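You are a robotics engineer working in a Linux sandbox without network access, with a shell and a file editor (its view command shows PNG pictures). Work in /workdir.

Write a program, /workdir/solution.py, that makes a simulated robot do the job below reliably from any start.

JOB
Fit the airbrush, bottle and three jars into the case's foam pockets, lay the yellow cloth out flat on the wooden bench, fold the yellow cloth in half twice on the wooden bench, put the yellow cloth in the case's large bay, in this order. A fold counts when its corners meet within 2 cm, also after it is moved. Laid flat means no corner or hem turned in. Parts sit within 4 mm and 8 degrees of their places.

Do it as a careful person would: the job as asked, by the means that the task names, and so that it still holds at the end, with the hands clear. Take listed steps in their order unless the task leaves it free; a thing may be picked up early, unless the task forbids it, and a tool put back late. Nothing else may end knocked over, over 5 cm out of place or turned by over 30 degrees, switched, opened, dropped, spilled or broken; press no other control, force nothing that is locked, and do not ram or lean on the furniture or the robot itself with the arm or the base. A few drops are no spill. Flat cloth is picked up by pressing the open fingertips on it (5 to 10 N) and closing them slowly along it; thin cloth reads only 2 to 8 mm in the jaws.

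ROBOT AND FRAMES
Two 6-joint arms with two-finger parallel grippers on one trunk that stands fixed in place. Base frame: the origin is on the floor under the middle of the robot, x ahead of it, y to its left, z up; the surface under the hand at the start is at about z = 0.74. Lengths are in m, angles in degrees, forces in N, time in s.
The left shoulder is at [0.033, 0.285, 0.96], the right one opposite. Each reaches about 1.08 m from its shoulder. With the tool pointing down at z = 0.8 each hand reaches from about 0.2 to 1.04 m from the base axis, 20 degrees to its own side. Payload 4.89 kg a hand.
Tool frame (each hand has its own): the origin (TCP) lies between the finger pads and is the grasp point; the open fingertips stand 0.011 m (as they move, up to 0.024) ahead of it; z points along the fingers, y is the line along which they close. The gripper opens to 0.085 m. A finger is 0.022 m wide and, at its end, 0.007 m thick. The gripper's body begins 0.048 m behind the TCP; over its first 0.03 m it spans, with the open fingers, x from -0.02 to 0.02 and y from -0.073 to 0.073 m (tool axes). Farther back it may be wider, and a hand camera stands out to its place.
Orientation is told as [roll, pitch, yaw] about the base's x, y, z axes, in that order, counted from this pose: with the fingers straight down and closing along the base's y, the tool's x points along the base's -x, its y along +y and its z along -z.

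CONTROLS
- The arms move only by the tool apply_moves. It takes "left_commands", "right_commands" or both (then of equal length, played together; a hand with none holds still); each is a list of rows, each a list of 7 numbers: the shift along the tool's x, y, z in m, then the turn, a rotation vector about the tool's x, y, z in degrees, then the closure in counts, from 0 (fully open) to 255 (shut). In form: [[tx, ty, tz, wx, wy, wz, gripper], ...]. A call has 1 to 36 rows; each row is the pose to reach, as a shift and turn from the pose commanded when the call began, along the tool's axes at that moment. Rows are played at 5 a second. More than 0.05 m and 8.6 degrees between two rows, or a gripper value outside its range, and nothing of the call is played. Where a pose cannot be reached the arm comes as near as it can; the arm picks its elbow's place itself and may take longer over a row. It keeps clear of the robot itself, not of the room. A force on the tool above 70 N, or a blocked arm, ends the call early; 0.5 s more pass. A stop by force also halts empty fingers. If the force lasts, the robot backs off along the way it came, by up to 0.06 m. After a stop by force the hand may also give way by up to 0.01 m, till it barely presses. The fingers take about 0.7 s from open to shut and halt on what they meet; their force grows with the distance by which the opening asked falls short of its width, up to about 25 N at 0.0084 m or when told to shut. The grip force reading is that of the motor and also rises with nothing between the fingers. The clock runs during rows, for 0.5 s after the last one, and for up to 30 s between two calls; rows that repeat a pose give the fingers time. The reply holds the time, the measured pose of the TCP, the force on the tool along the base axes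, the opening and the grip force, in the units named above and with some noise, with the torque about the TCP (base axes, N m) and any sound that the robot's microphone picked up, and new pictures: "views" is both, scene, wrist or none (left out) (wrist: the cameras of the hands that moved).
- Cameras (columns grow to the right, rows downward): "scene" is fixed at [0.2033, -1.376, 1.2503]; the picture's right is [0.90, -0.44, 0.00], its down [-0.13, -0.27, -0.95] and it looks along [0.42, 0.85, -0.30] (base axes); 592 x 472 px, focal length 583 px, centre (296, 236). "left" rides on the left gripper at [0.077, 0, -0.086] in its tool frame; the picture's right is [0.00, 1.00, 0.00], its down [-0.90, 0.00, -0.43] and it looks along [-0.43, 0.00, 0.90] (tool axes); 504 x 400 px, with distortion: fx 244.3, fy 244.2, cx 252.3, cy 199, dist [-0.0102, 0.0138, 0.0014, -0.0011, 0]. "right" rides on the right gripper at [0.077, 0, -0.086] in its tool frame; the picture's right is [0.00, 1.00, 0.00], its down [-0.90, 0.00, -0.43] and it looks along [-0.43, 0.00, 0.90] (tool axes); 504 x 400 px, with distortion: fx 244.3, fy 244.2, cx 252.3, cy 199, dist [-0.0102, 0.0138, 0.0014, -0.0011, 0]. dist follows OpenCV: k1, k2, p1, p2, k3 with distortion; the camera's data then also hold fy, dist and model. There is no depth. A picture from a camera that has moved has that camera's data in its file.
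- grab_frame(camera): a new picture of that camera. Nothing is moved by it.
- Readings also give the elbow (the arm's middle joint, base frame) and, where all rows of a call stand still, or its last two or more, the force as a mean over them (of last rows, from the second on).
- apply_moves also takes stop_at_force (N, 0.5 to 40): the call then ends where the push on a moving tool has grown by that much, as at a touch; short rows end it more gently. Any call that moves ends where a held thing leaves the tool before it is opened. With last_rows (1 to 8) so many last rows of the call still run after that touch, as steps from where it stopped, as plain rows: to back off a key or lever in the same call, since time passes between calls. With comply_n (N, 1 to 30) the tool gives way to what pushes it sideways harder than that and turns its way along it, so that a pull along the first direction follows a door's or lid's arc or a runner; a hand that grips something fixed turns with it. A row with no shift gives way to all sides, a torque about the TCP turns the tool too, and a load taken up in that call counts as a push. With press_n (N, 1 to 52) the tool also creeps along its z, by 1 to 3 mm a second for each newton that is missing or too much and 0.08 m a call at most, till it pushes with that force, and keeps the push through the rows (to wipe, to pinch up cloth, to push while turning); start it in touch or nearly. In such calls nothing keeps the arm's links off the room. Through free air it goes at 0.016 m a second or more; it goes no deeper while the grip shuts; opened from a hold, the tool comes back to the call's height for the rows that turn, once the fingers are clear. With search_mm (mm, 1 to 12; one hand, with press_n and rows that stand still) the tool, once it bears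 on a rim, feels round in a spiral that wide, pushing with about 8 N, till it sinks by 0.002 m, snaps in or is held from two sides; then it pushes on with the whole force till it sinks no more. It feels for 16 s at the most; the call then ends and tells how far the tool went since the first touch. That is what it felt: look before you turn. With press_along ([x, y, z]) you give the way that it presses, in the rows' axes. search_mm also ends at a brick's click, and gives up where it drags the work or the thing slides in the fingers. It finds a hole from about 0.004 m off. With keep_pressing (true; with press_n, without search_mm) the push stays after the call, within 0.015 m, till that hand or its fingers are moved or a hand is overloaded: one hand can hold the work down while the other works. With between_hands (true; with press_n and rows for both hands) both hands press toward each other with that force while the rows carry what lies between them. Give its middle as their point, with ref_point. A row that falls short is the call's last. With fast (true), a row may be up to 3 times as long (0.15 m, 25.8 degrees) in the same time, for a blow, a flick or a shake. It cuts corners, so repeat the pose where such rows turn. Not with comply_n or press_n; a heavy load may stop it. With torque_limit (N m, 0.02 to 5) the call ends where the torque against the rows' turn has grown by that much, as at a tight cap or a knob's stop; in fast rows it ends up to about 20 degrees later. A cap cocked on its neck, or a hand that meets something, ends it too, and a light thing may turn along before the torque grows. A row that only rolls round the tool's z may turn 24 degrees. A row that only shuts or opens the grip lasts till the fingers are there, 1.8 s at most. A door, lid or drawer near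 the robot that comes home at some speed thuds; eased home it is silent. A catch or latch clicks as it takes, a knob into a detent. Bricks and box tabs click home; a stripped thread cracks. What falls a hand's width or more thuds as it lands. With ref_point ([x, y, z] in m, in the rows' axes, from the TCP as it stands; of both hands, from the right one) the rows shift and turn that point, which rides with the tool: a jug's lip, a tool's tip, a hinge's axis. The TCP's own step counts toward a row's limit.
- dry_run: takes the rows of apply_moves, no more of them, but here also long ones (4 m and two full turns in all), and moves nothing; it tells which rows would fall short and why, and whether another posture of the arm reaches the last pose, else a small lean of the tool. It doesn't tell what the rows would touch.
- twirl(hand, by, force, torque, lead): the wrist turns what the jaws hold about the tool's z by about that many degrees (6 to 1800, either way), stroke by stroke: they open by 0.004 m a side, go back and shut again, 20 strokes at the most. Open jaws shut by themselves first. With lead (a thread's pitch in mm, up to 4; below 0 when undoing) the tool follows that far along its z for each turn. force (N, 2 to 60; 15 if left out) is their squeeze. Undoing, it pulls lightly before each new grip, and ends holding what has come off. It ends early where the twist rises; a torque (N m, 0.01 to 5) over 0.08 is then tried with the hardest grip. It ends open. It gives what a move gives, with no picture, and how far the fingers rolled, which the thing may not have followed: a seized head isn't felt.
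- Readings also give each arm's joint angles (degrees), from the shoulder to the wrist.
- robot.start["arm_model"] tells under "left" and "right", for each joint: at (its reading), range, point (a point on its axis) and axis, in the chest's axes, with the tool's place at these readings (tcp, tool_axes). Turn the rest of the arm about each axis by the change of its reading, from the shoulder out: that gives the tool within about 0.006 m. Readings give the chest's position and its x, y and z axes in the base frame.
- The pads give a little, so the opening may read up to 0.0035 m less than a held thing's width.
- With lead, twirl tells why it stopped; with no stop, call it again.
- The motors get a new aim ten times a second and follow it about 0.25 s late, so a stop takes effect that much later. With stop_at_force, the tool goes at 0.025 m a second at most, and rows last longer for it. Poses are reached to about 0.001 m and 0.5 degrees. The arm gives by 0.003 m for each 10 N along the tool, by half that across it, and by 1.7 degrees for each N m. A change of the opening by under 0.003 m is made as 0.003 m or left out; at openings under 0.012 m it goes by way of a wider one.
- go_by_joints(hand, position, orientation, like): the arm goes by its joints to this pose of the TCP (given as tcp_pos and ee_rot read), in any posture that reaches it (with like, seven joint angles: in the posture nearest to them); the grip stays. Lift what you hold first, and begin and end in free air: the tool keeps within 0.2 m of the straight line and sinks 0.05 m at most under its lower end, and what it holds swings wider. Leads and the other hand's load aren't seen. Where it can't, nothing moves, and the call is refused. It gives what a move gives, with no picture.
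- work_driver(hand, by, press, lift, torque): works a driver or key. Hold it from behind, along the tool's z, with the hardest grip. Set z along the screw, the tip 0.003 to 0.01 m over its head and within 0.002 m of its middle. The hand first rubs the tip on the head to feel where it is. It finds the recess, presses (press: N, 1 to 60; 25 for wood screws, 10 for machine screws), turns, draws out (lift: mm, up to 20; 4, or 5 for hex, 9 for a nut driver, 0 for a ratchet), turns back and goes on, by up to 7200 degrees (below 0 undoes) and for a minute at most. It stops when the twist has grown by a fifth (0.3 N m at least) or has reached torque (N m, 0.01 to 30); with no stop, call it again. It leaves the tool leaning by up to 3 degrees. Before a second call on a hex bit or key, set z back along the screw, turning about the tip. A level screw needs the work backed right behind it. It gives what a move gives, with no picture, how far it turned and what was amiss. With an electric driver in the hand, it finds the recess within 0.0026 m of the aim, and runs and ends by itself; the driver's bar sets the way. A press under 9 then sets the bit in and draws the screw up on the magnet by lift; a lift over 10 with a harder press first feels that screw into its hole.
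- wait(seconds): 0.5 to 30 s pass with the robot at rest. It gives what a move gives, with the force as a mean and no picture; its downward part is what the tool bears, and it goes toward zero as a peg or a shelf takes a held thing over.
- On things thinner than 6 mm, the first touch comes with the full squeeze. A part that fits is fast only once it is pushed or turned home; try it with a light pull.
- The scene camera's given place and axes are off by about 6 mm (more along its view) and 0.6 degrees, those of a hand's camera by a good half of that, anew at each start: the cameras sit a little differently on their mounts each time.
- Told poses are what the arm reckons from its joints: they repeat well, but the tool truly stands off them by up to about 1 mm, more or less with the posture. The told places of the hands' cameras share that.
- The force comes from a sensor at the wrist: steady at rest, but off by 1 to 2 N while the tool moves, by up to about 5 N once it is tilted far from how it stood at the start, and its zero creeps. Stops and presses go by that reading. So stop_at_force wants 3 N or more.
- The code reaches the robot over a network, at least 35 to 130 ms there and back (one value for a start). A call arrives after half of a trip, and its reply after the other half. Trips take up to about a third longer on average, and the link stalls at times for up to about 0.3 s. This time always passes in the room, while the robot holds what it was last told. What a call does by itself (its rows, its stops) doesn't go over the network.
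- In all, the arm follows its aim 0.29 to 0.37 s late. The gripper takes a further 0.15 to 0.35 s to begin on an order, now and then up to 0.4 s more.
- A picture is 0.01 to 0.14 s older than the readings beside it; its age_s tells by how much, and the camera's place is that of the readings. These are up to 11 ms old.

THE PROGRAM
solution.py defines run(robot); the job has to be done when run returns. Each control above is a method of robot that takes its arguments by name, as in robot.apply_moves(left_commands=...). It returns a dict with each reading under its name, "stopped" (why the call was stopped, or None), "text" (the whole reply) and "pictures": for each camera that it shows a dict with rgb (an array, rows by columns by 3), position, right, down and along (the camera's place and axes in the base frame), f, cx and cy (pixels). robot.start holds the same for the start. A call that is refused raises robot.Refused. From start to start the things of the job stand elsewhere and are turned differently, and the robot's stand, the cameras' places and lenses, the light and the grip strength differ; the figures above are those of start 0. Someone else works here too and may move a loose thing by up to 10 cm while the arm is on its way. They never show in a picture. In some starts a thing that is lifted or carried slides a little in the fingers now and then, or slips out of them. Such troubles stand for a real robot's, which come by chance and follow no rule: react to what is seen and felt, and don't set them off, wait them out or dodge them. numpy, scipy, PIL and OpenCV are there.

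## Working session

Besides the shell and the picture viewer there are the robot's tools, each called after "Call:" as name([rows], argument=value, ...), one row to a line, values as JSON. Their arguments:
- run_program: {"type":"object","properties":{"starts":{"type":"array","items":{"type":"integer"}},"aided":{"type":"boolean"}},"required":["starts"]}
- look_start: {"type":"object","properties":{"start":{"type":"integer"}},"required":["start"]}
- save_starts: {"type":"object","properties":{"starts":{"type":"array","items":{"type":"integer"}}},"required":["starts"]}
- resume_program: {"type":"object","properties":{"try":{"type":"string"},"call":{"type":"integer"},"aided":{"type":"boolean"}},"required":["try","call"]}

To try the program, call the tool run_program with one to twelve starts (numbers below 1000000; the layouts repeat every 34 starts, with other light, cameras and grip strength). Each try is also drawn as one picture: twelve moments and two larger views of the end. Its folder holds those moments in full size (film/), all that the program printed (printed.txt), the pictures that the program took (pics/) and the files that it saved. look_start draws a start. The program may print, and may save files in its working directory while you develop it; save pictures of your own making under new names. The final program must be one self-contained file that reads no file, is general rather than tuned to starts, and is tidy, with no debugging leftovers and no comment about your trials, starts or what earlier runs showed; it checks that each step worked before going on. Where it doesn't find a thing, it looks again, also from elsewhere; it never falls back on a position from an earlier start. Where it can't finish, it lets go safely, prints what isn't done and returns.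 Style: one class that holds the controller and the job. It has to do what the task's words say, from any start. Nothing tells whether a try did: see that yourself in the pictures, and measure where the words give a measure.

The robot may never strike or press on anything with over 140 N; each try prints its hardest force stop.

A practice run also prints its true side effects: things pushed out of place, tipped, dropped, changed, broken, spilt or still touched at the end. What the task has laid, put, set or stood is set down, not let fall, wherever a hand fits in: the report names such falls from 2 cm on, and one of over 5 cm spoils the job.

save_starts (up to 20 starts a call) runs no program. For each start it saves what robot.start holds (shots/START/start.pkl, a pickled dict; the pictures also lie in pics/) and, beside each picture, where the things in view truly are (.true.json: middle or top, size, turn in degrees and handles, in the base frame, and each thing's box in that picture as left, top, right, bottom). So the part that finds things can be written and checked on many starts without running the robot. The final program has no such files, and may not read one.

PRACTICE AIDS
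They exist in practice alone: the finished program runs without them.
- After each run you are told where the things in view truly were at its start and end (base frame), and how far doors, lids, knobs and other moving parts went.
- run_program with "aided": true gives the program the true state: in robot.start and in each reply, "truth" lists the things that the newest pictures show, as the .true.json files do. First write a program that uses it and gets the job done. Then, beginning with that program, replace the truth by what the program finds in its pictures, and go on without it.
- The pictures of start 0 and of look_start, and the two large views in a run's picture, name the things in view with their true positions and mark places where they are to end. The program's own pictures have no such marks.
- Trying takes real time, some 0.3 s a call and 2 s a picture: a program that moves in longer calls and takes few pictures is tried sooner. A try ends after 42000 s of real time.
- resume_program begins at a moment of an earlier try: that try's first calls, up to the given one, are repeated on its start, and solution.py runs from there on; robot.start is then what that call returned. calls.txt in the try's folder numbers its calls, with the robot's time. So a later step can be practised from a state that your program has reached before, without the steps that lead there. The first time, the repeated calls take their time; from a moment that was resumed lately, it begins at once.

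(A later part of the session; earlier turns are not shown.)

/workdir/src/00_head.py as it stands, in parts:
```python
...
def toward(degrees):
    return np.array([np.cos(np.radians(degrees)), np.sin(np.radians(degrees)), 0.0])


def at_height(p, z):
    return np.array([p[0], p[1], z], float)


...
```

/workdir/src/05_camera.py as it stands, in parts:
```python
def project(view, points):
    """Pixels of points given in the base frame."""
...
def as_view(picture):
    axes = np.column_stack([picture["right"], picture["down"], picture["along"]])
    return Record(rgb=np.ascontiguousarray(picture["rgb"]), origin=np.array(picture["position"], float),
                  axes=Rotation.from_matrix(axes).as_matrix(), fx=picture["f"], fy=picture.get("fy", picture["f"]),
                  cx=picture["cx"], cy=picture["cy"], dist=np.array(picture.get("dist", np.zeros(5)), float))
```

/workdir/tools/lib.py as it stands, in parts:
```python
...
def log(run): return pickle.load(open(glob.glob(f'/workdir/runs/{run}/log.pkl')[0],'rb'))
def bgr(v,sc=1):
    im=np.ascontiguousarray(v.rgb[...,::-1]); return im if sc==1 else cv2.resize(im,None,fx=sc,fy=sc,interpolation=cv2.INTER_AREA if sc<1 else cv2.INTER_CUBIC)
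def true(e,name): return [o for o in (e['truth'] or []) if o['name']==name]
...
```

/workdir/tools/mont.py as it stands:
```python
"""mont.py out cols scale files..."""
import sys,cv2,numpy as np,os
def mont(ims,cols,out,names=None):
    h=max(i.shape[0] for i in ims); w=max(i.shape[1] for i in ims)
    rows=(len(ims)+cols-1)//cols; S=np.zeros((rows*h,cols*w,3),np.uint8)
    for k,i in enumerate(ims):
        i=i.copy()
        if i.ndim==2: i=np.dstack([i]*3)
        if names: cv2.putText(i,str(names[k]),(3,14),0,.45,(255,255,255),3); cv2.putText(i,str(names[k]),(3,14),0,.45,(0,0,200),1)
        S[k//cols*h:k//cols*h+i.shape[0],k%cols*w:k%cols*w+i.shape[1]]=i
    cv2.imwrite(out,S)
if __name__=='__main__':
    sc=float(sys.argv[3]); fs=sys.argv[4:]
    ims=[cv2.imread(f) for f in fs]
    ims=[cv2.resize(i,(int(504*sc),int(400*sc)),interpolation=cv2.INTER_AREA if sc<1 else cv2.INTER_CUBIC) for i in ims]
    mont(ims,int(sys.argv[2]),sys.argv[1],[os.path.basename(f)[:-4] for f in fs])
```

```bash
cd /workdir && cat src/70_air.py src/75_lay.py
```

```text
    # ------------------------------------------------------------------ the cloth in the air

    def side_poses(self, hand, point, pitches):
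        """Headings and axes in which a hand may come at a hanging point, the easiest first."""
        ahead = heading(point - self.arms[hand].base)
        inward = -np.sign(self.arms[hand].base[1])
        for swing, pitch in itertools.product((0, 15, -15, 30, -30, 45, 60), pitches):
            course = ahead + inward * swing
            yield toward(course), tool(0, pitch, course)

    def station(self, holder):
        """A place high over free bench to hang the cloth, and a pose from which the other hand sees it there."""
        hand = OTHER[holder]
        grid = self.bench_grid(0.02)
        grid = grid[self.within_reach(holder, grid, 0.36, 0.70) & self.within_reach(hand, grid, 0.55, 0.9)]
        merit = np.minimum(self.free(grid, 0.02), 0.14) - 0.15 * np.abs(grid[:, 1])
        for spot in grid[np.argsort(-merit)]:
            place = spot + HANG_HEIGHT * UP
            if self.room(holder, place, tool(), margin=3.0) < 0:
                continue
            for course, R in self.side_poses(hand, place, (-62, -52)):
                p = spot + 0.22 * UP - 0.29 * course - R @ CAMERA_PLACE
                if self.room(hand, p, R) > 0.025:
                    return place, (p, R)
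        raise Trouble("there is no room to hang the cloth up")

    def hanging_length(self, holder):
        """How far the cloth hangs below the holder, roughly."""
        p, view = self.pose(holder)[0], self.look("scene")
        across = unit(np.cross(UP, p - view.origin))
        drops = np.arange(0.03, 0.47, 0.005)
        sheet = p - drops[:, None, None] * UP + np.arange(-0.13, 0.13, 0.003)[:, None] * across
        seen = (sample(yellow(view), project(view, sheet)) > 0.5).any(axis=1)
        return float(drops[seen].max()) if seen.sum() > 8 else 0.0

    def hanging_shape(self, holder, length):
        """Spins the hanging cloth before the other hand's camera; gives its lower end as points in the holder's axes."""
        step = 0.003
        grid = np.mgrid[-0.135:0.135:step, -0.135:0.135:step, length - 0.11:length + 0.05:step].reshape(3, -1).T
        way = -np.sign(self.posture(holder, *self.pose(holder)).joints[5] * self.arms[holder].sign[5]) or 1.0
        for k in range(4):
            if k:
                self.go(holder, R=self.pose(holder)[1] @ turn(UP, 45 * way), turn_speed=42)
            p, R = self.pose(holder)
            view = self.look(OTHER[holder])
            possible = grown(yellow(view), 1) | own_fingers(view)
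            grid = grid[sample(possible, project(view, p + grid @ R.T)) > 0.5]
        return grid

    @staticmethod
    def hold_on(shape, rise):
        """Where to take the hanging shape (holder's axes, z downward), so far above its lowest tip.

        Gives the grasp point and the level direction from which to come."""
        length = np.sort(shape[:, 2])[-3]
        tip = shape[shape[:, 2] > length - 0.006].mean(axis=0)
        end = shape[(shape[:, 2] > length - rise - 0.012) & (np.linalg.norm(shape - tip, axis=1) < 0.03 + 1.6 * rise)]
        band = end[end[:, 2] < length - rise + 0.012]
        best = None
        for course in range(0, 360, 10):
            frame = np.column_stack([toward(course), toward(course + 90), UP])
            back, side, _ = (band @ frame).T
            depth = max((tip @ frame)[0] - 0.002, back.max() - 0.03) if rise < 0.03 else back.max() - 0.014
            point = frame @ [depth, np.median(side[back > depth - 0.02]), length - rise]
            behind, beside, down = ((shape - point) @ frame).T
            level = down > -0.014 - 0.36 * np.maximum(behind, -0.02)
            touched = level & (behind > -0.024) & (np.abs(beside) > 0.03) & (np.abs(beside) < 0.06)
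            palm = (behind > 0.04) & (down > -0.03 - 0.36 * behind) & (np.abs(beside) < 0.07)
            cost = 0.5 * (touched.sum() + palm.sum()) + 10000 * side.std()
            if best is None or cost < best[0]:
                best = (cost, point, toward(course))
        return best[1:]

    def take_in_air(self, holder, point, outward):
        """The free hand takes the hanging cloth at a point given in the holder's axes."""
        hand = OTHER[holder]
        p, R = self.pose(holder)
        best = None
        for order, (course, axes) in enumerate(self.side_poses(hand, p, (-70, -60))):
            spun = tool(yaw=heading(course) + 180 - heading(TOOL_DOWN @ outward))
            for height in (0.14, 0.12, 0.17):
                place = at_height(p, self.top + height + point[2])
                target = place + spun @ point
                before = target - 0.085 * course
                gap = min(self.room(holder, place, spun, margin=2.0), self.room(hand, target, axes), self.room(hand, before, axes))
                score = min(gap, 0.025) - 1e-4 * order
                if best is None or score > best[0]:
                    best = (score, place, spun, target, before, axes)
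        _, place, spun, target, before, axes = best
        self.closure[hand] = self.counts(0.08)
        self.move({holder: [(place, spun)], hand: [(before - 0.02 * axes[:, 2], axes)]}, turn_speed=42)
        self.move({hand: [(before, axes), (target, axes)]}, speed=0.12)
        self.jaws([hand], 0.0, rows=2)
        return self.opening(hand) > HOLDS_CLOTH

    def level_hands(self, low, goals):
        """Swings the hand that holds the lower end up round the other one, till both are at their goals."""
        high = OTHER[low]
        start = {hand: self.pose(hand) for hand in HANDS}
        first, last = start[low][0] - start[high][0], goals[low][0] - goals[high][0]
        ways = {hand: self.between(hand, start[hand], goals[hand])[0] for hand in HANDS}
        targets = {hand: [] for hand in HANDS}
        for t in (0.25, 0.5, 0.75, 1.0):
            p, R = ways[high](t)
            line = unit(unit(first) * np.cos(t * np.pi / 2) + unit(last) * np.sin(t * np.pi / 2))
            targets[high].append((p, R))
            targets[low].append((p + line * (norm(first) + t * (norm(last) - norm(first)) - 0.02 * np.sin(t * np.pi)),
                                 ways[low](t)[1]))
        return self.move(targets, speed=0.2, turn_speed=42)

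    def abreast(self, middle, span, course=90.0):
        """Both hands pointing down, the left one at the course from the right one, their cameras outward."""
        return {hand: (middle + side * span / 2 * toward(course), tool(yaw=course - 90 - 90 * side))
                for hand, side in zip(HANDS, (1, -1))}

    def span(self):
        return norm(self.pose("left")[0] - self.pose("right")[0])

    def stretch(self, rows=12):
        """Draws the cloth taut between the hands, gently."""
        p, R = self.pose("left")
        away = R.T @ unit(p - self.pose("right")[0])
        self.play({"left": [(p, R)] * rows}, press_n=3, press_along=[float(v) for v in away])
        return self.span()

    # ------------------------------------------------------------------ pinching and laying

    def pinch(self, grips, opening, press=8, drift=None):
        """Pinches the lying cloth. While its jaws close, a hand drifts by so much, to let one finger stand still."""
        for hand in grips:
            self.closure[hand] = self.counts(opening)
        goals = {hand: self.park(hand) for hand in HANDS}
        goals.update({hand: (p + 0.06 * UP, R) for hand, (p, R) in grips.items()})
        self.travel(goals, brisk=True)
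        self.move({hand: [(p + 0.008 * UP, R)] for hand, (p, R) in grips.items()}, speed=0.07)
        share = [0.0] * 4 + list(np.linspace(0, 1, 9)[1:]) + [1.0] * 2
        rows = {hand: [(self.pose(hand)[0] + t * (drift[hand] if drift else 0), self.pose(hand)[1]) for t in share]
                for hand in grips}
        self.play(rows, {hand: [round(self.closure[hand] + t * (255 - self.closure[hand])) for t in share] for hand in grips},
                  press_n=press)
        self.shift(list(grips), 0.025 * UP, speed=0.06)
        return all(self.opening(hand) > HOLDS_CLOTH for hand in grips)

    def unpinch(self, outward, opening, pull=0.01, press=5):
        """Sets the pinched pleats down and draws them flat, opening the jaws with the fingertips on the cloth."""
        self.move({hand: [(at_height(self.pose(hand)[0] - 0.012 * way, self.top + FINGER_REACH + 0.004), self.pose(hand)[1])]
                   for hand, way in outward.items()}, speed=0.04)
        share = [0.0] * 3 + list(np.linspace(0, 1, 8)[1:]) + [1.0]
        rows = {hand: [(self.pose(hand)[0] + t * (opening / 2 + 0.012 + pull) * way, self.pose(hand)[1]) for t in share]
                for hand, way in outward.items()}
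        self.play(rows, {hand: [self.counts(t * opening) for t in share] for hand in outward}, press_n=press)
        self.shift(list(outward), 0.07 * UP, speed=0.12)

    def grip_choices(self, places):
        """Poses for hands that close along given directions at given places, the roomiest first."""
        found = []
        for flips in itertools.product((-90, 90), repeat=len(places)):
            grips = {hand: (at_height(p, self.top + FINGER_REACH), tool(yaw=heading(closing) + flip))
                     for (hand, (p, closing)), flip in zip(places.items(), flips)}
            gap = min(self.apart({**{hand: self.park(hand) for hand in HANDS}, **grips}),
                      *(self.room(hand, *grips[hand], margin=2.5) for hand in grips))
            if gap > 0.004:
                roll = sum(max(abs(self.posture(hand, *grips[hand]).joints[5]) - 100, 0) for hand in grips)
                found.append((min(self.apart(grips), 0.1) * (len(grips) - 1) - 0.001 * roll, grips))
        return [grips for _, grips in sorted(found, key=lambda entry: -entry[0])]

    @staticmethod
    def in_frame(poses, out):
        """Poses as seen from their middle, looking in the direction out."""
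        frame, middle = turn(UP, out), np.mean([p for p, _ in poses.values()], axis=0)
        return {hand: (frame.T @ (p - middle) * [1, 1, 0], frame.T @ R) for hand, (p, R) in poses.items()}

    def drag_way(self, hold, end, out, depth, slide=0.08, height=0.045, tilt=0.0):
        """Waypoints that lay down cloth hanging so deep under the fingers, trailing as they move in the direction out."""
        frame, touch = turn(UP, out), depth + FINGER_REACH
        steps = [(-depth - slide, touch + 0.03, 0), (-depth - slide + 0.005, touch + 0.012, 0), (-depth, touch - 0.02, 0),
                 (-0.02, height + 0.008, tilt), (0.0, height, tilt)]
        return {hand: [(at_height(end + frame @ (p + [x, 0, 0]), self.top + z), frame @ turn([0, 1, 0], lean) @ R)
                       for x, z, lean in steps] for hand, (p, R) in hold.items()}

    def plan_lay(self, grips, facing, outline, depth, final, **way):
        """Finds where to lay what the hands hold. The outline is seen from their middle, looking as they will drag."""
        grid, hold = self.bench_grid(0.015), self.in_frame(grips, facing)
        found = []
        for out in range(-180, 180, 10):
            frame, ends = turn(UP, out), grid
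            if abs(wrap(out - facing)) > 120 or (len(hold) == 2 and unit(frame @ (hold["left"][0] - hold["right"][0]))[1] < -0.01):
                continue
            for hand, (p, _) in hold.items():
                ends = ends[self.within_reach(hand, ends + frame @ p, 0.33, 0.9)
                            & self.within_reach(hand, ends + frame @ (p - [depth + 0.08, 0, 0]), 0.3, 0.85)]
            if len(ends):
                lying = ends[:, None] + outline @ frame.T
                gap = np.minimum(self.free(lying, 0.0 if final else 0.02).min(axis=1),
                                 self.free(lying - 0.07 * toward(out), 0.02, edge=False).min(axis=1) + 0.02)
                merit = np.minimum(gap, 0.045) + 0.1 * np.minimum(self.free(lying).min(axis=1), 0.08)
                merit -= 0.01 * abs(np.sin(np.radians(out))) + 0.03 * np.linalg.norm(lying.mean(axis=1)[:, :2] - [0.62, 0], axis=1)
                found += [(merit[k], gap[k], ends[k], out) for k in np.argsort(-merit)[:12]]
        for _, gap, end, out in sorted(found, key=lambda entry: -entry[0])[:100]:
            points = self.drag_way(hold, end, out, depth, **way)
            if self.leeway({hand: [(grips[hand][0] + 0.05 * UP, grips[hand][1])] + points[hand] for hand in hold}) > 0.008:
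                return Record(hold=hold, points=points, end=end, out=out, gap=gap)
        return None

    def carry_to(self, goals):
        """Carries the cloth between both hands to their goals, turning the pair as one."""
        start = {hand: self.pose(hand) for hand in HANDS}
        middles = [(poses["left"][0] + poses["right"][0]) / 2 for poses in (start, goals)]
        lines = [poses["left"][0] - poses["right"][0] for poses in (start, goals)]
        swing = wrap(heading(lines[1]) - heading(lines[0]))
        targets = {hand: [] for hand in HANDS}
        for t in np.linspace(0, 1, 2 + int(abs(swing) / 15))[1:]:
            line = toward(heading(lines[0]) + t * swing) * (norm(lines[0]) + t * (norm(lines[1]) - norm(lines[0])))
            for hand, side in zip(HANDS, (0.5, -0.5)):
                targets[hand].append((middles[0] + t * (middles[1] - middles[0]) + side * line,
                                      turn(UP, (t - 1) * swing) @ goals[hand][1]))
        return self.move(targets, speed=0.18)

    def drag(self, points):
        return (self.move({hand: way[1:-1] for hand, way in points.items()}, speed=0.12)
                and self.move({hand: way[-1:] for hand, way in points.items()}, speed=0.06))
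```

```bash
cd /workdir && cat exp/common.py exp/c5.py tools/lib.py tools/build.py tools/show.sh
```

```text
def which_start(j):
    import os
    return int(os.getcwd().split('start')[-1].split('_')[0])
def setup(j):
    T=json.load(open(f'/workdir/shots/{which_start(j)%34}/pics/000_scene.true.json'))['things']
    get=lambda n:[o for o in T if o['name']==n]
    b=get('wooden bench')[0]['top']
    j.bench=Record(near=b[0]-.395,far=b[0]+.395,left=b[1]+.595,right=b[1]-.595)
    for n,top in(('airbrush case',.80),('airbrush board',.748)):
        o=get(n)[0]; j.boxes[n]=box_at(o['centre'],o['yaw'],o['size'],top)
    j.boxes['shirt']=box_at([b[0]+.1,b[1]+.387],0,[.26,.26],.85)
    for k,o in enumerate(get('mixing jar')+get('cleaner bottle')): j.boxes[k]=box_at(o['centre'],0,[.06,.06],.74+2*(o['centre'][2]-.74))
import json
def overhead(j,p,z=1.14,tag=''):
    h='left' if p[1]>-.02 else 'right'
    best=None
    for yaw in (0,heading(p-j.arms[h].base),90,-90,180):
        R=tool(0,0,yaw); q=at_height(p,z)-.085*toward(yaw)-R@CAMERA_PLACE
        if j.room(h,q,R)>.01: break
    j.travel({h:(q,R),OTHER[h]:j.park(OTHER[h])},brisk=True,opening=.085); return j.cloth(h,tag)
def cloth_mid(j): return np.array(j.true('yellow cloth')[0]['centre'])
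def near(j,C,h):
    d=np.linalg.norm(C-j.pose(h)[0],axis=1); return int(d.argmin()),round(float(d.min()),3)
def let_go(j,hands,w=.05,by=None):
    j.jaws(hands,w,rows=2); j.move({h:[(j.pose(h)[0]+(by if by is not None else 0),j.pose(h)[1]),(j.pose(h)[0]+(by if by is not None else 0)+.08*UP,j.pose(h)[1])] for h in hands},speed=.15)
def bite(j):
    mid=cloth_mid(j); overhead(j,mid,tag='heap'); v=add_colours(as_view(j.log[-1]['pic']))
    m=patches(yellow(v),100)[0]; P=on_plane(v,np.argwhere(opened(m,6))[:,::-1],j.top+.02); c=P.mean(0)
    d=np.linalg.norm(P-c,axis=1)+.5*np.minimum(j.free(P),.06); far=P[d.argmax()]; u=unit(far-c); p=far-.025*u
    A='right' if p[1]<.2 else 'left'
    g=j.grip_choices({A:(p,np.cross(UP,u))})[0]; ok=j.pinch(g,.06,6); say('bite',ok,j.opening(A)); j.shift([A],.2*UP)
    return A
def open_in_air(j,rise):
    A=bite(j); side={'left':1,'right':-1}
    for rnd in range(5):
        B=OTHER[A]; place,view=j.station(A)
        j.closure[B]=0; j.move({A:[j.pose(A),(place,j.pose(A)[1])],B:[(j.pose(B)[0]+[0,.05*side[B],0],j.pose(B)[1]),view]})
        L=j.hanging_length(A)
        if L<.1: say('lost'); A=bite(j); continue
        j.go(A,at_height(place,min(place[2],j.top+.15+L)))
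        S=j.hanging_shape(A,L); L2=S[:,2].max(); C=np.array(j.true('yellow cloth')[0]['own_corners'])
        p,R=j.pose(A); say('AIR',rnd,'len',L,round(L2,3),'true low',(C[C[:,2].argmin()]-p)@R,'held',near(j,C,A),j.opening(A))
        done=L2>.37 and rnd>0
        hold=j.hold_on(S,rise if done else .022); ok=j.take_in_air(A,*hold); C=j.cloth(B,'took'); say('AIR hold',hold,ok,j.opening(B),near(j,C,B),(C[near(j,C,B)[0]]-j.pose(B)[0])@j.pose(B)[1])
        if not ok: j.jaws([B],.08); j.go(B,j.pose(B)[0]-.08*j.pose(B)[1][:,2]); continue
        d=j.span(); sp=max(d-.025,.17)
        j.level_hands(B,j.abreast(at_height(place,j.top+.38)+[0,0,0],sp))
        if done: return
        j.jaws([A],.085,rows=2); A=B
def tri_lay(j):
    d=j.stretch(); C=j.cloth('scene','diag'); say('AIR span',d,[near(j,C,h) for h in HANDS],C[:,2].min()-j.pose('left')[0][2])
    u,v=np.mgrid[0:1.01:.2,-1:1.01:.2]; out=np.c_[(.02-.27*u).ravel(),(v*(.24-.19*u)).ravel(),0*u.ravel()]
    g={h:j.pose(h) for h in HANDS}
    pl=max([p for p in (j.plan_lay(g,o,out,.22,False,height=.032) for o in (0,180)) if p],key=lambda p:p.gap); say('tri plan',pl.end,pl.out,pl.gap)
    j.carry_to({h:w[0] for h,w in pl.points.items()}); j.drag(pl.points); let_go(j,HANDS)
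    return pl.end-.08*toward(pl.out)
def square(depth,half=.165):
    u,v=np.mgrid[0:1.01:.125,-1:1.01:.25]; return np.c_[(.33*(1-u)-depth).ravel(),(v*half).ravel(),0*u.ravel()]
def sides(C): return np.array([norm(C[i]-C[(i+1)%4]) for i in range(4)]+[norm(C[0]-C[2]),norm(C[1]-C[3])])
exec(open('/workdir/exp/common.py').read())
def relay(j,C,V,first):
    mid=cloth_mid(j); v=add_colours(as_view(j.log[-1]['pic'])); m=yellow(v)
    A=np.array([toward(x) for x in range(0,360,10)])
    cover=[sample(m,project(v,c+.025*A)).mean() for c in C]
    opts=[]
    for i in range(4):
        for t in(1,-1):
            e=(i,(i+t)%4); a=unit((C[e[1]]-C[e[0]])*[1,1,0]); b=np.cross(UP,a); b*=np.sign(b@(mid-C[e[0]]))
            if a[1]>.2: continue
            opts.append((norm(C[e[0]]-C[e[1]])-.1*(abs(cover[e[0]]-.25)+abs(cover[e[1]]-.25))*first-.05*a[1],e,a,b))
    w=(.045,.045,.05)[V]; depth=(.27,.285,.30)[V]; pl=None
    for _,e,a,b in sorted(opts,key=lambda o:-o[0]):
        way={'left':(b,unit(a+b),unit(a+b))[V],'right':(b,unit(b-a),unit(b-a))[V]}
        places={h:(C[k]+(.014,.018,-.005)[V]*way[h]+w/2*way[h]+(V==0)*.016*a*sg,way[h]) for h,k,sg in zip(HANDS,e,(1,-1))}
        for g in j.grip_choices(places)[:2]:
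            g2={h:(p+w/2*way[h],R) for h,(p,R) in g.items()}
            pl=j.plan_lay(g2,heading(-b),square(depth),depth,True)
            if pl: break
        if pl and pl.gap>0: break
    if not pl: raise RuntimeError('no pair')
    ok=j.pinch(g,w,8,{h:w/2*way[h] for h in HANDS}); C2=j.cloth('left','pinched'); j.look('right','pinched')
    say('PINCH V',V,e,[j.opening(h) for h in HANDS],[(C2[k]-j.pose(h)[0])@np.column_stack([way[h],np.cross(UP,way[h]),UP]) for h,k in zip(HANDS,e)])
    if not ok:
        j.shift(HANDS,-.02*UP); let_go(j,HANDS); return mid
    j.move({h:[(j.pose(h)[0]+.12*UP+.08*b,j.pose(h)[1]),(at_height(j.pose(h)[0]+.14*b,j.top+depth+.055),j.pose(h)[1])] for h in HANDS},speed=.18)
    d0=j.span(); d=j.stretch(10); C2=j.cloth('scene','stretched'); say('STRETCH',d0,d,C2[:,2]-j.pose('left')[0][2],pl.end,pl.out,pl.gap)
    hold={h:(unit(p)*(d-.002)/2,R) for h,(p,R) in pl.hold.items()}
    pts=j.drag_way(hold,pl.end,pl.out,depth)
    j.carry_to({h:w[0] for h,w in pts.items()}); j.drag(pts); j.cloth('left','dragged')
    Rz=turn(UP,pl.out-heading(-b)); j.unpinch({h:-Rz@way[h] for h in HANDS},w,pull=(.01,.003,.003)[V])
    return pl.end-.13*toward(pl.out)
def fold(j,places,out,tilt,press,opening):
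    g=j.grip_choices(places)[0]; H=list(g); middle=np.mean([p for p,R in g.values()],0)
    ok=j.pinch(g,opening,press); depth=.165-opening/2
    pts=j.drag_way(j.in_frame(g,out),middle+.08*toward(out),out,depth,slide=.06,height=.036 if tilt else .03,tilt=tilt)
    j.move({h:[(at_height(j.pose(h)[0],pts[h][0][0][2]),j.pose(h)[1]),pts[h][0]] for h in H},speed=.12); C=j.cloth('scene','fold hang'); say('FOLD',tilt,[j.opening(h) for h in H],C[:,2]-j.pose(H[0])[0][2],(C-j.pose(H[0])[0])@toward(out))
    j.drag(pts); let_go(j,H,.025 if tilt else .05,by=(.035*toward(out)+.01*UP) if tilt else None)
def experiment(j):
    s=which_start(j); k=s//34; setup(j); open_in_air(j,.022); mid=tri_lay(j)
    for rnd in range(6):
        C=overhead(j,mid,tag='laid'); o=j.true('yellow cloth')[0]['lies_open']; print('open',o,end=' '); mid=cloth_mid(j); say('LAID',o,sides(C),C[:,2]-.74)
        if sides(C)[:4].min()>.305 and o>.93 and rnd>=3: break
        if rnd==5: return
        mid=relay(j,C,(k+rnd)%3,rnd==0)
    tilt=(0,35)[k%2]
    M=(C+np.roll(C,-1,0))/2; i=int(M[:,1].argmax()); l,r=M[i],M[(i+2)%4]; a=unit((l-r)*[1,1,0]); b=np.cross(UP,a); b*=np.sign(b[0])*(1 if mid[0]<.65 else -1)
    fold(j,{'left':(l-.022*a,b),'right':(r+.022*a,b)},heading(b),tilt,8,.05)
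    C=overhead(j,mid,tag='fold1'); F=np.column_stack([a,b,UP]); say('FOLD1',((C-C[0])@F).tolist().__repr__() and ((C-C[0])@F).ravel()); print('fold1',np.sort(sides(C))[:2],end=' '); mid=cloth_mid(j)
    h='left' if mid[1]>0 else 'right'; c=mid+a*((C.mean(0)-mid)@a); a*=(1 if j.free(c+.2*a)>j.free(c-.2*a) else -1)
    fold(j,{h:(c,a)},heading(a),tilt,10,.055)
    C=overhead(j,mid,tag='fold2'); say('FOLD2',((C-C[0])@np.column_stack([a,b,UP])).ravel()); print('fold2',sides(C).max(),end=' '); mid=cloth_mid(j)
    for n in range(2):
        V=(k+n)%3; K=C.mean(0); way=(unit(a+b),a,-a)[V]; w=.06
        p=(K+.02*way,K+.04*b+.02*a,mid+.085*a-.022*a)[V]
        g=j.grip_choices({h:(p,way)})[0]; g={h:(g[h][0]+.004*UP,turn(np.cross(way,UP),5)@g[h][1])}
        j.pinch(g,w,10,{h:w/2*way}); depth=(.18,.115,.115)[V]; out=heading(-way); g={h:j.pose(h)}
        pts=j.drag_way(j.in_frame(g,out),g[h][0],out,depth,slide=.05)
        j.move({h:[(at_height(g[h][0]+depth/2*way,pts[h][0][0][2]),g[h][1]),pts[h][0]]},speed=.12); C=j.cloth('scene','carry'); say('CARRY',V,j.opening(h),C[:,2]-j.pose(h)[0][2],sides(C).max())
        j.drag(pts); j.unpinch({h:-way},w); C=overhead(j,mid,tag='set'); say('SET',((C-C[0])@np.column_stack([a,b,UP])).ravel()); mid=cloth_mid(j)
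        if sides(C).max()>.05: break
import pickle,json,sys,glob,os
sys.path.insert(0,'/workdir/tools')
from mont import mont
import build
exec(build.source())
def log(run): return pickle.load(open(glob.glob(f'/workdir/runs/{run}/log.pkl')[0],'rb'))
def bgr(v,sc=1):
    im=np.ascontiguousarray(v.rgb[...,::-1]); return im if sc==1 else cv2.resize(im,None,fx=sc,fy=sc,interpolation=cv2.INTER_AREA if sc<1 else cv2.INTER_CUBIC)
def true(e,name): return [o for o in (e['truth'] or []) if o['name']==name]
def corners_on(e,sc=1):
    v=as_view(e['pic']); im=bgr(v,sc); c=true(e,'yellow cloth')
    if c:
        for k,p in enumerate(project(v,c[0]['own_corners'])*sc):
            cv2.circle(im,tuple(map(int,p)),4,(0,0,255),1); cv2.putText(im,str(k),(int(p[0])+5,int(p[1])),0,.4,(255,0,0),1)
    return im
def topview(e,mid,half=.22,res=.001,z=.742,mark=True):
    v=as_view(e['pic']); n=int(2*half/res); u=(np.arange(n)-n/2)*res
    P=np.stack(np.broadcast_arrays(mid[0]-u[:,None],mid[1]-u[None,:],z),-1); px=project(v,P).astype(np.float32)
    im=cv2.remap(bgr(v),px[...,0],px[...,1],cv2.INTER_CUBIC); c=true(e,'yellow cloth')
    if c and mark:
        for k,p in enumerate(c[0]['own_corners']):
            q=(int(n/2-(p[1]-mid[1])/res),int(n/2-(p[0]-mid[0])/res)); cv2.circle(im,q,3,(0,0,255),1); cv2.putText(im,f'{k}:{round((p[2]-.74)*1000)}',(q[0]+4,q[1]-3),0,.35,(255,0,0),1)
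    return im
def cloth_top(e,half=.22,res=.0012): return topview(e,true(e,'yellow cloth')[0]['centre'],half,res)
"""build.py [experiment]: joins src into solution.py"""
import glob,sys
def source(): return ''.join(open(f).read() for f in sorted(glob.glob('/workdir/src/[0-9]*.py')))
if __name__=='__main__':
    s=source()
    if len(sys.argv)>1: s+=open('/workdir/src/dev.py').read()+open(f'/workdir/exp/{sys.argv[1]}.py').read()
    else: s+='\ndef run(robot):\n    Job(robot).run()\n'
    compile(s,'solution.py','exec'); open('/workdir/solution.py','w').write(s)
#!/bin/bash
# show.sh run "regex" starts...
r=$1; re=$2; shift 2
for s in "$@"; do echo == $s; grep -E "^($re)" /workdir/runs/${r}_start$s/dev.txt | sed -E 's/array//g; s/np.float64//g; s/([0-9]\.[0-9]{4})[0-9]+/\1/g; s/ +/ /g; s/0\./\./g; s/AIR hold \(.*\]\)\)/ hold/' | cut -c1-150; done
```

```bash
cd /workdir && cat tools/mont.py tools/dry.py tools/fake.py | head -120; python3 - <<'E'
import json
T=json.load(open('shots/0/pics/000_scene.true.json'))
print(T.keys())
for o in T['things']: print({k:v for k,v in o.items() if k not in('box',)})
E
ls shots/0 shots/0/pics
```

```text
"""mont.py out cols scale files..."""
import sys,cv2,numpy as np,os
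def mont(ims,cols,out,names=None):
    h=max(i.shape[0] for i in ims); w=max(i.shape[1] for i in ims)
    rows=(len(ims)+cols-1)//cols; S=np.zeros((rows*h,cols*w,3),np.uint8)
    for k,i in enumerate(ims):
        i=i.copy()
        if i.ndim==2: i=np.dstack([i]*3)
        if names: cv2.putText(i,str(names[k]),(3,14),0,.45,(255,255,255),3); cv2.putText(i,str(names[k]),(3,14),0,.45,(0,0,200),1)
        S[k//cols*h:k//cols*h+i.shape[0],k%cols*w:k%cols*w+i.shape[1]]=i
    cv2.imwrite(out,S)
if __name__=='__main__':
    sc=float(sys.argv[3]); fs=sys.argv[4:]
    ims=[cv2.imread(f) for f in fs]
    ims=[cv2.resize(i,(int(504*sc),int(400*sc)),interpolation=cv2.INTER_AREA if sc<1 else cv2.INTER_CUBIC) for i in ims]
    mont(ims,int(sys.argv[2]),sys.argv[1],[os.path.basename(f)[:-4] for f in fs])
import sys,os,runpy
sys.path.insert(0,'/workdir/tools'); from fake import Fake
for s in sys.argv[1:]:
    d=f'/tmp/f_start{s}'; os.makedirs(d,exist_ok=True); os.chdir(d)
    g=runpy.run_path('/workdir/solution.py'); J=g['Job']; np=g['np']
    J.hanging_length=lambda s,h:.38
    J.hanging_shape=lambda s,h,L:np.array([[x,y,z] for x in np.arange(-.06,.06,.003) for y in(0,.003) for z in np.arange(.3,.39,.003) if abs(x)<.39-z])
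    F=Fake(int(s)%34); c=[o for o in F.start["truth"] if o["name"]=="yellow cloth"][0]; m=c["centre"]; c["own_corners"]=[[m[0]+a*.165,m[1]+b*.165,.741] for a,b in((1,1),(1,-1),(-1,-1),(-1,1))]; c["lies_open"]=1; g["run"](F); t=open('dev.txt').read()
    import re; lee=[float(x) for x in re.findall(r'lee (\S+)',t)]
    print('\n',s,len(lee),[(k,l) for k,l in enumerate(lee) if l<.005],[l for l in t.split('\n') if 'plan' in l][:2], t[-600:] if 'Traceback' in t else '')
"""Runs solution.py against a kinematic stand-in (no physics) to catch slips in the code."""
import pickle,json,sys,os,numpy as np
from scipy.spatial.transform import Rotation as Ro
class Fake:
    class Refused(Exception): pass
    def __init__(s,n,pics=None):
        s.start=pickle.load(open(f'/workdir/shots/{n}/start.pkl','rb')); s.start['truth']=json.load(open(f'/workdir/shots/{n}/pics/000_scene.true.json'))['things']
        s.r={k:v for k,v in s.start.items() if k not in('pictures','arm_model')}; s.r['text']=''; s.r['stopped']=None
    def apply_moves(s,left_commands=None,right_commands=None,fast=False,**k):
        D=np.diag([-1.,1,-1])
        for h,c in(('left',left_commands),('right',right_commands)):
            if c is None: continue
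            a=np.array([[0]*7]+c); m=3 if fast else 1
            assert len(c)<=36 and np.linalg.norm(np.diff(a[:,:3],axis=0),axis=1).max()<=.05*m,('step',np.linalg.norm(np.diff(a[:,:3],axis=0),axis=1).max())
            rs=Ro.from_rotvec(a[:,3:6],degrees=True); t=np.degrees((rs[:-1].inv()*rs[1:]).magnitude()).max(); assert t<=8.6*m,('turn',t)
            R=Ro.from_euler('xyz',s.r[h+'_ee_rot'],degrees=True).as_matrix()@D
            s.r[h+'_tcp_pos']=(s.r[h+'_tcp_pos']+R@a[-1,:3]).round(4).tolist()
            s.r[h+'_ee_rot']=Ro.from_matrix(R@rs[-1].as_matrix()@D).as_euler('xyz',degrees=True).round(1).tolist()
            s.r[h+'_gripper_width']=round(max(.0853*(1-a[-1,6]/255),.002),4); n=len(c)
        s.r['clock']+=n*.2+.6
        return dict(s.r)
    def wait(s,seconds): s.r['clock']+=seconds; return dict(s.r)
    def grab_frame(s,camera): return dict(pictures=s.start['pictures'],truth=s.start['truth'],text='',stopped=None)
dict_keys(['time_s', 'things'])
{'name': 'airbrush case', 'centre': [0.612, -0.297, 0.755], 'size': [0.24, 0.344, 0.03], 'yaw': 159.0, 'tilt': 0, 'foot_top_z': [0.74, 0.77]}
{'name': 'airbrush', 'centre': [0.517, 0.385, 0.755], 'size': [0.15, 0.064, 0.016], 'yaw': -85.0, 'tilt': 2, 'foot_top_z': [0.744, 0.767]}
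{'name': 'mixing jar', 'centre': [0.477, 0.232, 0.756], 'size': [0.032, 0.032, 0.046], 'yaw': -1.0, 'tilt': 90, 'foot_top_z': [0.737, 0.775]}
{'name': 'mixing jar', 'centre': [0.593, 0.311, 0.771], 'size': [0.032, 0.032, 0.046], 'yaw': -160.0, 'tilt': 0, 'foot_top_z': [0.748, 0.794]}
{'name': 'mixing jar', 'centre': [0.604, 0.443, 0.771], 'size': [0.032, 0.032, 0.046], 'yaw': -65.0, 'tilt': 0, 'foot_top_z': [0.748, 0.794]}
{'name': 'cleaner bottle', 'centre': [0.706, 0.234, 0.759], 'size': [0.039, 0.039, 0.084], 'yaw': -180.0, 'tilt': 90, 'foot_top_z': [0.732, 0.786]}
{'name': 'yellow cloth', 'centre': [0.623, 0.065, 0.765], 'corners': [[0.685, -0.051, 0.745], [0.666, 0.162, 0.755], [0.55, 0.167, 0.741], [0.623, -0.037, 0.743]], 'top_z': 0.816, 'own_corners': [[0.606, 0.04, 0.741], [0.685, -0.051, 0.745], [0.603, 0.175, 0.757], [0.582, 0.178, 0.741]], 'lies_open': 0.2}
{'name': 'wooden bench', 'top': [0.795, 0.045, 0.74], 'size': [1.19, 0.79], 'yaw': -90.0}
{'name': "case's large bay", 'top': [0.589, -0.358, 0.744], 'size': [0.232, 0.204], 'yaw': 159.0}
{'name': 'airbrush board', 'centre': [0.583, 0.391, 0.744], 'size': [0.2, 0.24, 0.008], 'yaw': -85.0, 'tilt': 0, 'foot_top_z': [0.74, 0.748]}
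shots/0:
pics
start.pkl

shots/0/pics:
000_left.json
000_left.png
000_left.true.json
000_right.json
000_right.png
000_right.true.json
000_scene.json
000_scene.png
000_scene.true.json
```

View /workdir/start0/pics/000_scene.png

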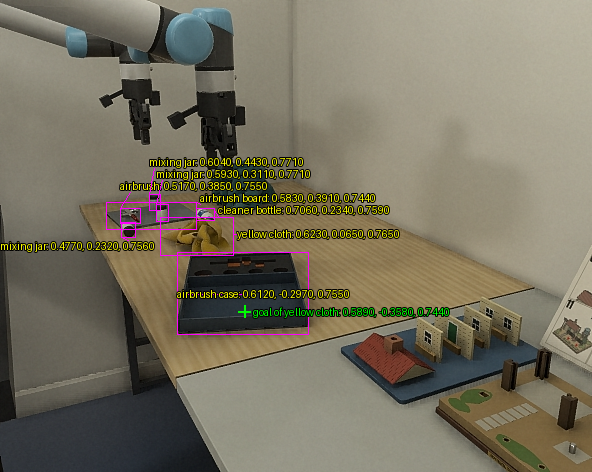

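View /workdir/start0/pics/000_right.png

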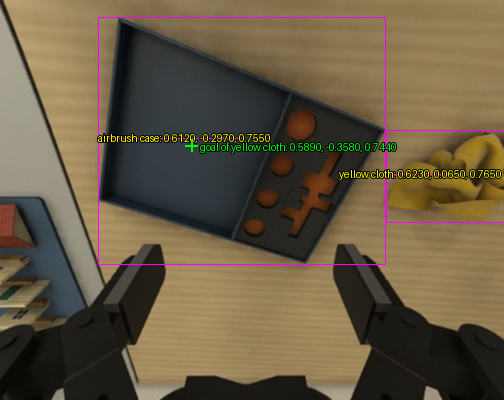

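```bash
cd /workdir && python3 - <<'E'
exec(open('tools/lib.py').read())
L=log('003_start0')
for i,e in enumerate(L):
    print(i,e['cam'],e.get('tag'),np.round(e['pic']['position'],3),np.round(e['pic']['along'],2), [o['name'][:10] for o in (e.get('truth') or [])][:4])
ims=[bgr(as_view(e['pic']),.6) for e in L if e['cam']!='scene']
mont(ims[:20],5,'v/a.png',[i for i,e in enumerate(L) if e['cam']!='scene'])
E
```

```text
Traceback (most recent call last):
  File "<stdin>", line 4, in <module>
TypeError: tuple indices must be integers or slices, not str
```

View /workdir/v/a.png

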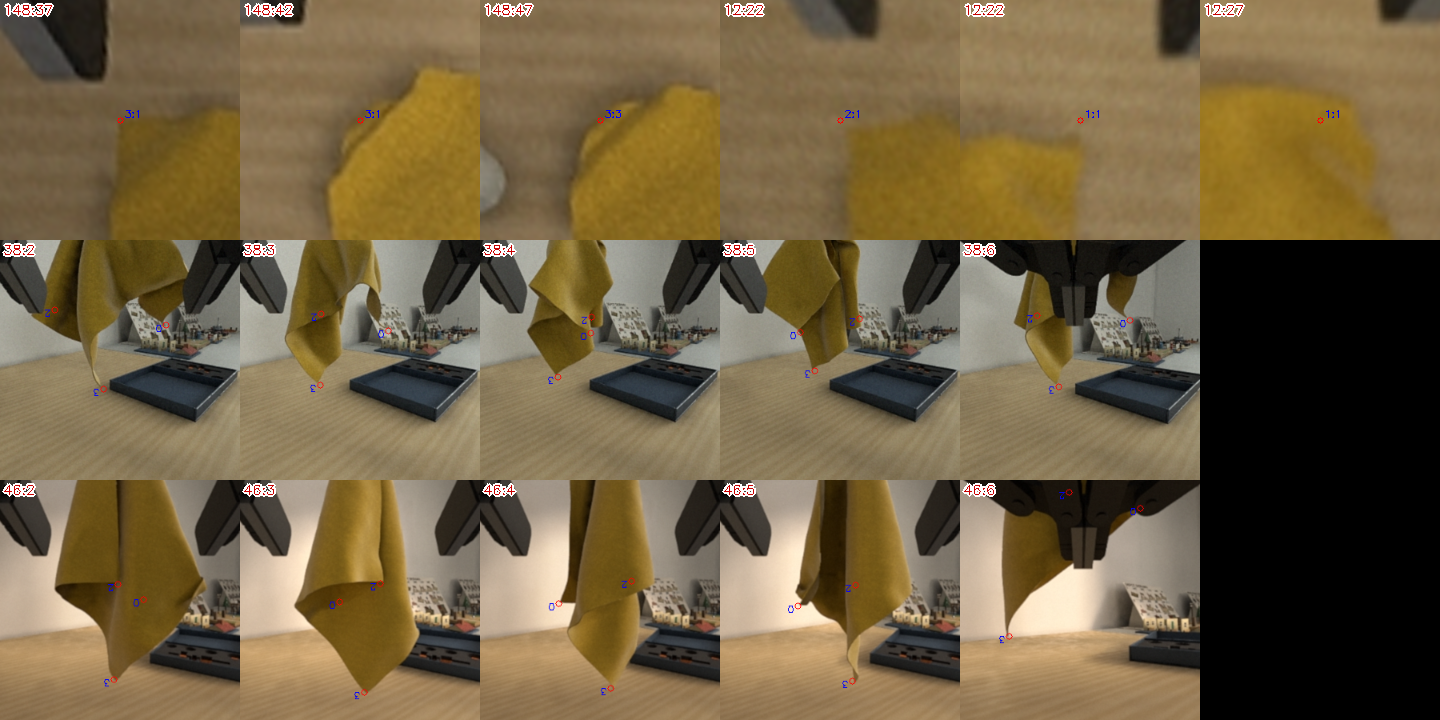

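```bash
cd /workdir && python3 - <<'E'
exec(open('tools/lib.py').read())
L=log('003_start0')
print(type(L[0]),len(L[0]),[type(x) for x in L[0]])
for i,e in enumerate(L[:3]): print([x if not isinstance(x,(dict,list)) else (list(x)[:8] if isinstance(x,dict) else len(x)) for x in e])
E
ls runs/003_start0 runs/003_start0/pics | head -60
```

```text
<class 'tuple'> 3 [<class 'str'>, <class 'dict'>, <class 'dict'>]
['right', ['stopped', 'text', 'clock', 'left_tcp_pos', 'left_ee_rot', 'left_ft_force', 'left_torque', 'left_gripper_width'], ['stopped', 'text', 'taken', 'truth', 'pictures']]
['right', ['stopped', 'text', 'clock', 'left_tcp_pos', 'left_ee_rot', 'left_ft_force', 'left_torque', 'left_gripper_width'], ['stopped', 'text', 'taken', 'truth', 'pictures']]
['right', ['stopped', 'text', 'clock', 'left_tcp_pos', 'left_ee_rot', 'left_ft_force', 'left_torque', 'left_gripper_width'], ['stopped', 'text', 'taken', 'truth', 'pictures']]
runs/003_start0:
calls.txt
film
film.png
log.pkl
pics
printed.txt
solution.py

runs/003_start0/pics:
000_left.json
000_left.png
000_right.json
000_right.png
000_scene.json
000_scene.png
003_right.json
003_right.png
006_right.json
006_right.png
009_right.json
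009_right.png
011_right.json
011_right.png
014_right.json
014_right.png
016_right.json
016_right.png
019_right.json
019_right.png
022_right.json
022_right.png
029_right.json
029_right.png
034_left.json
034_left.png
037_left.json
037_left.png
039_left.json
039_left.png
041_left.json
041_left.png
044_left.json
044_left.png
046_left.json
046_left.png
048_left.json
048_left.png
050_left.json
050_left.png
056_left.json
056_left.png
057_scene.json
057_scene.png
```

```bash
cd /workdir && python3 - <<'E'
exec(open('tools/lib.py').read())
L=log('003_start0')
ims=[]
for i,(c,r,g) in enumerate(L):
    p=g['pictures'][c]; print(i,c,np.round(p['position'],3),np.round(p['along'],2))
    if c!='scene': ims.append(bgr(as_view(p),.62))
mont(ims[:20],5,'v/a.png',list(range(20)))
E
```

```text
0 right [ 0.57  -0.203  0.946] [ 0.43 -0.   -0.9 ]
1 right [ 0.646 -0.28   0.946] [ 0.    0.43 -0.9 ]
2 right [ 0.647 -0.125  0.946] [-0.   -0.43 -0.9 ]
3 right [ 0.722 -0.188  0.946] [-0.42 -0.09 -0.9 ]
4 right [ 0.57  -0.204  1.035] [ 0.43  0.01 -0.9 ]
5 right [ 0.646 -0.203  0.97 ] [ 0. -0. -1.]
6 right [ 0.648 -0.203  0.97 ] [ 0.  0. -1.]
7 right [ 0.648 -0.203  0.97 ] [ 0.  0. -1.]
8 right [ 0.648 -0.203  0.97 ] [ 0.  0. -1.]
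9 left [0.44  0.385 0.938] [ 0.43 -0.   -0.9 ]
10 left [0.517 0.309 0.937] [-0.    0.43 -0.9 ]
11 left [0.593 0.397 0.937] [-0.43 -0.06 -0.9 ]
12 left [0.592 0.398 0.937] [-0.43 -0.06 -0.9 ]
13 left [0.592 0.398 0.937] [-0.43 -0.06 -0.9 ]
14 left [0.592 0.399 0.938] [-0.42 -0.07 -0.91]
15 left [0.592 0.401 0.937] [-0.42 -0.07 -0.9 ]
16 left [0.592 0.403 0.937] [-0.42 -0.07 -0.9 ]
17 left [0.592 0.403 0.937] [-0.42 -0.08 -0.9 ]
18 scene [ 0.203 -1.376  1.25 ] [ 0.42  0.85 -0.3 ]
```

View /workdir/v/a.png

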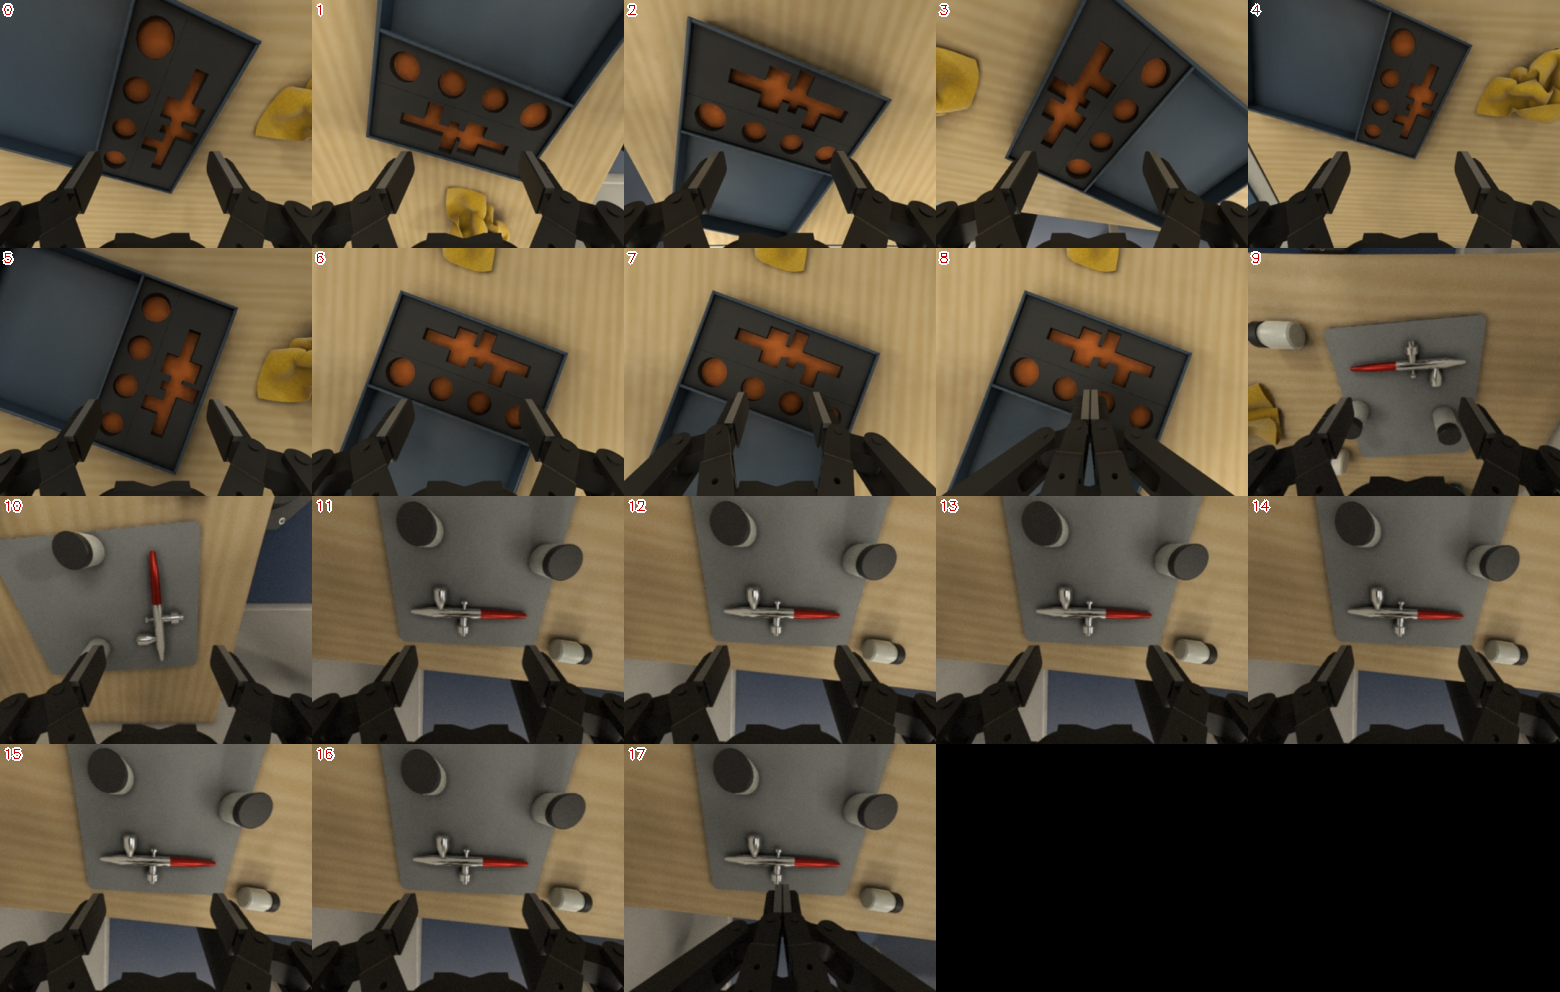

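```bash
cd /workdir && cat >> tools/lib.py <<'E'
def rect(v,mid,yaw,hx,hy,res,z):
    """top view in a frame: x right, y up"""
    x=np.arange(-hx,hx,res); y=np.arange(hy,-hy,-res); X,Y=np.meshgrid(x,y)
    P=at_height(mid,z)+X[...,None]*toward(yaw)+Y[...,None]*toward(yaw+90); px=project(v,P).astype(np.float32)
    return cv2.remap(bgr(v),px[...,0],px[...,1],cv2.INTER_CUBIC)
def gamma(im,g=.6): return (255*(im/255.)**g).astype(np.uint8)
E
python3 - <<'E'
exec(open('tools/lib.py').read())
L=log('003_start0')
V=[as_view(g['pictures'][c]) for c,r,g in L]
mid=np.array([.612,-.297,0])-.105*toward(159+90)
ims=[gamma(rect(V[i],mid,159,.135,.08,.0004,.768),.55) for i in (0,1,2,3,5,6)]
mont(ims,2,'v/a.png',[0,1,2,3,5,6])
E
```

```text
(no output)
```

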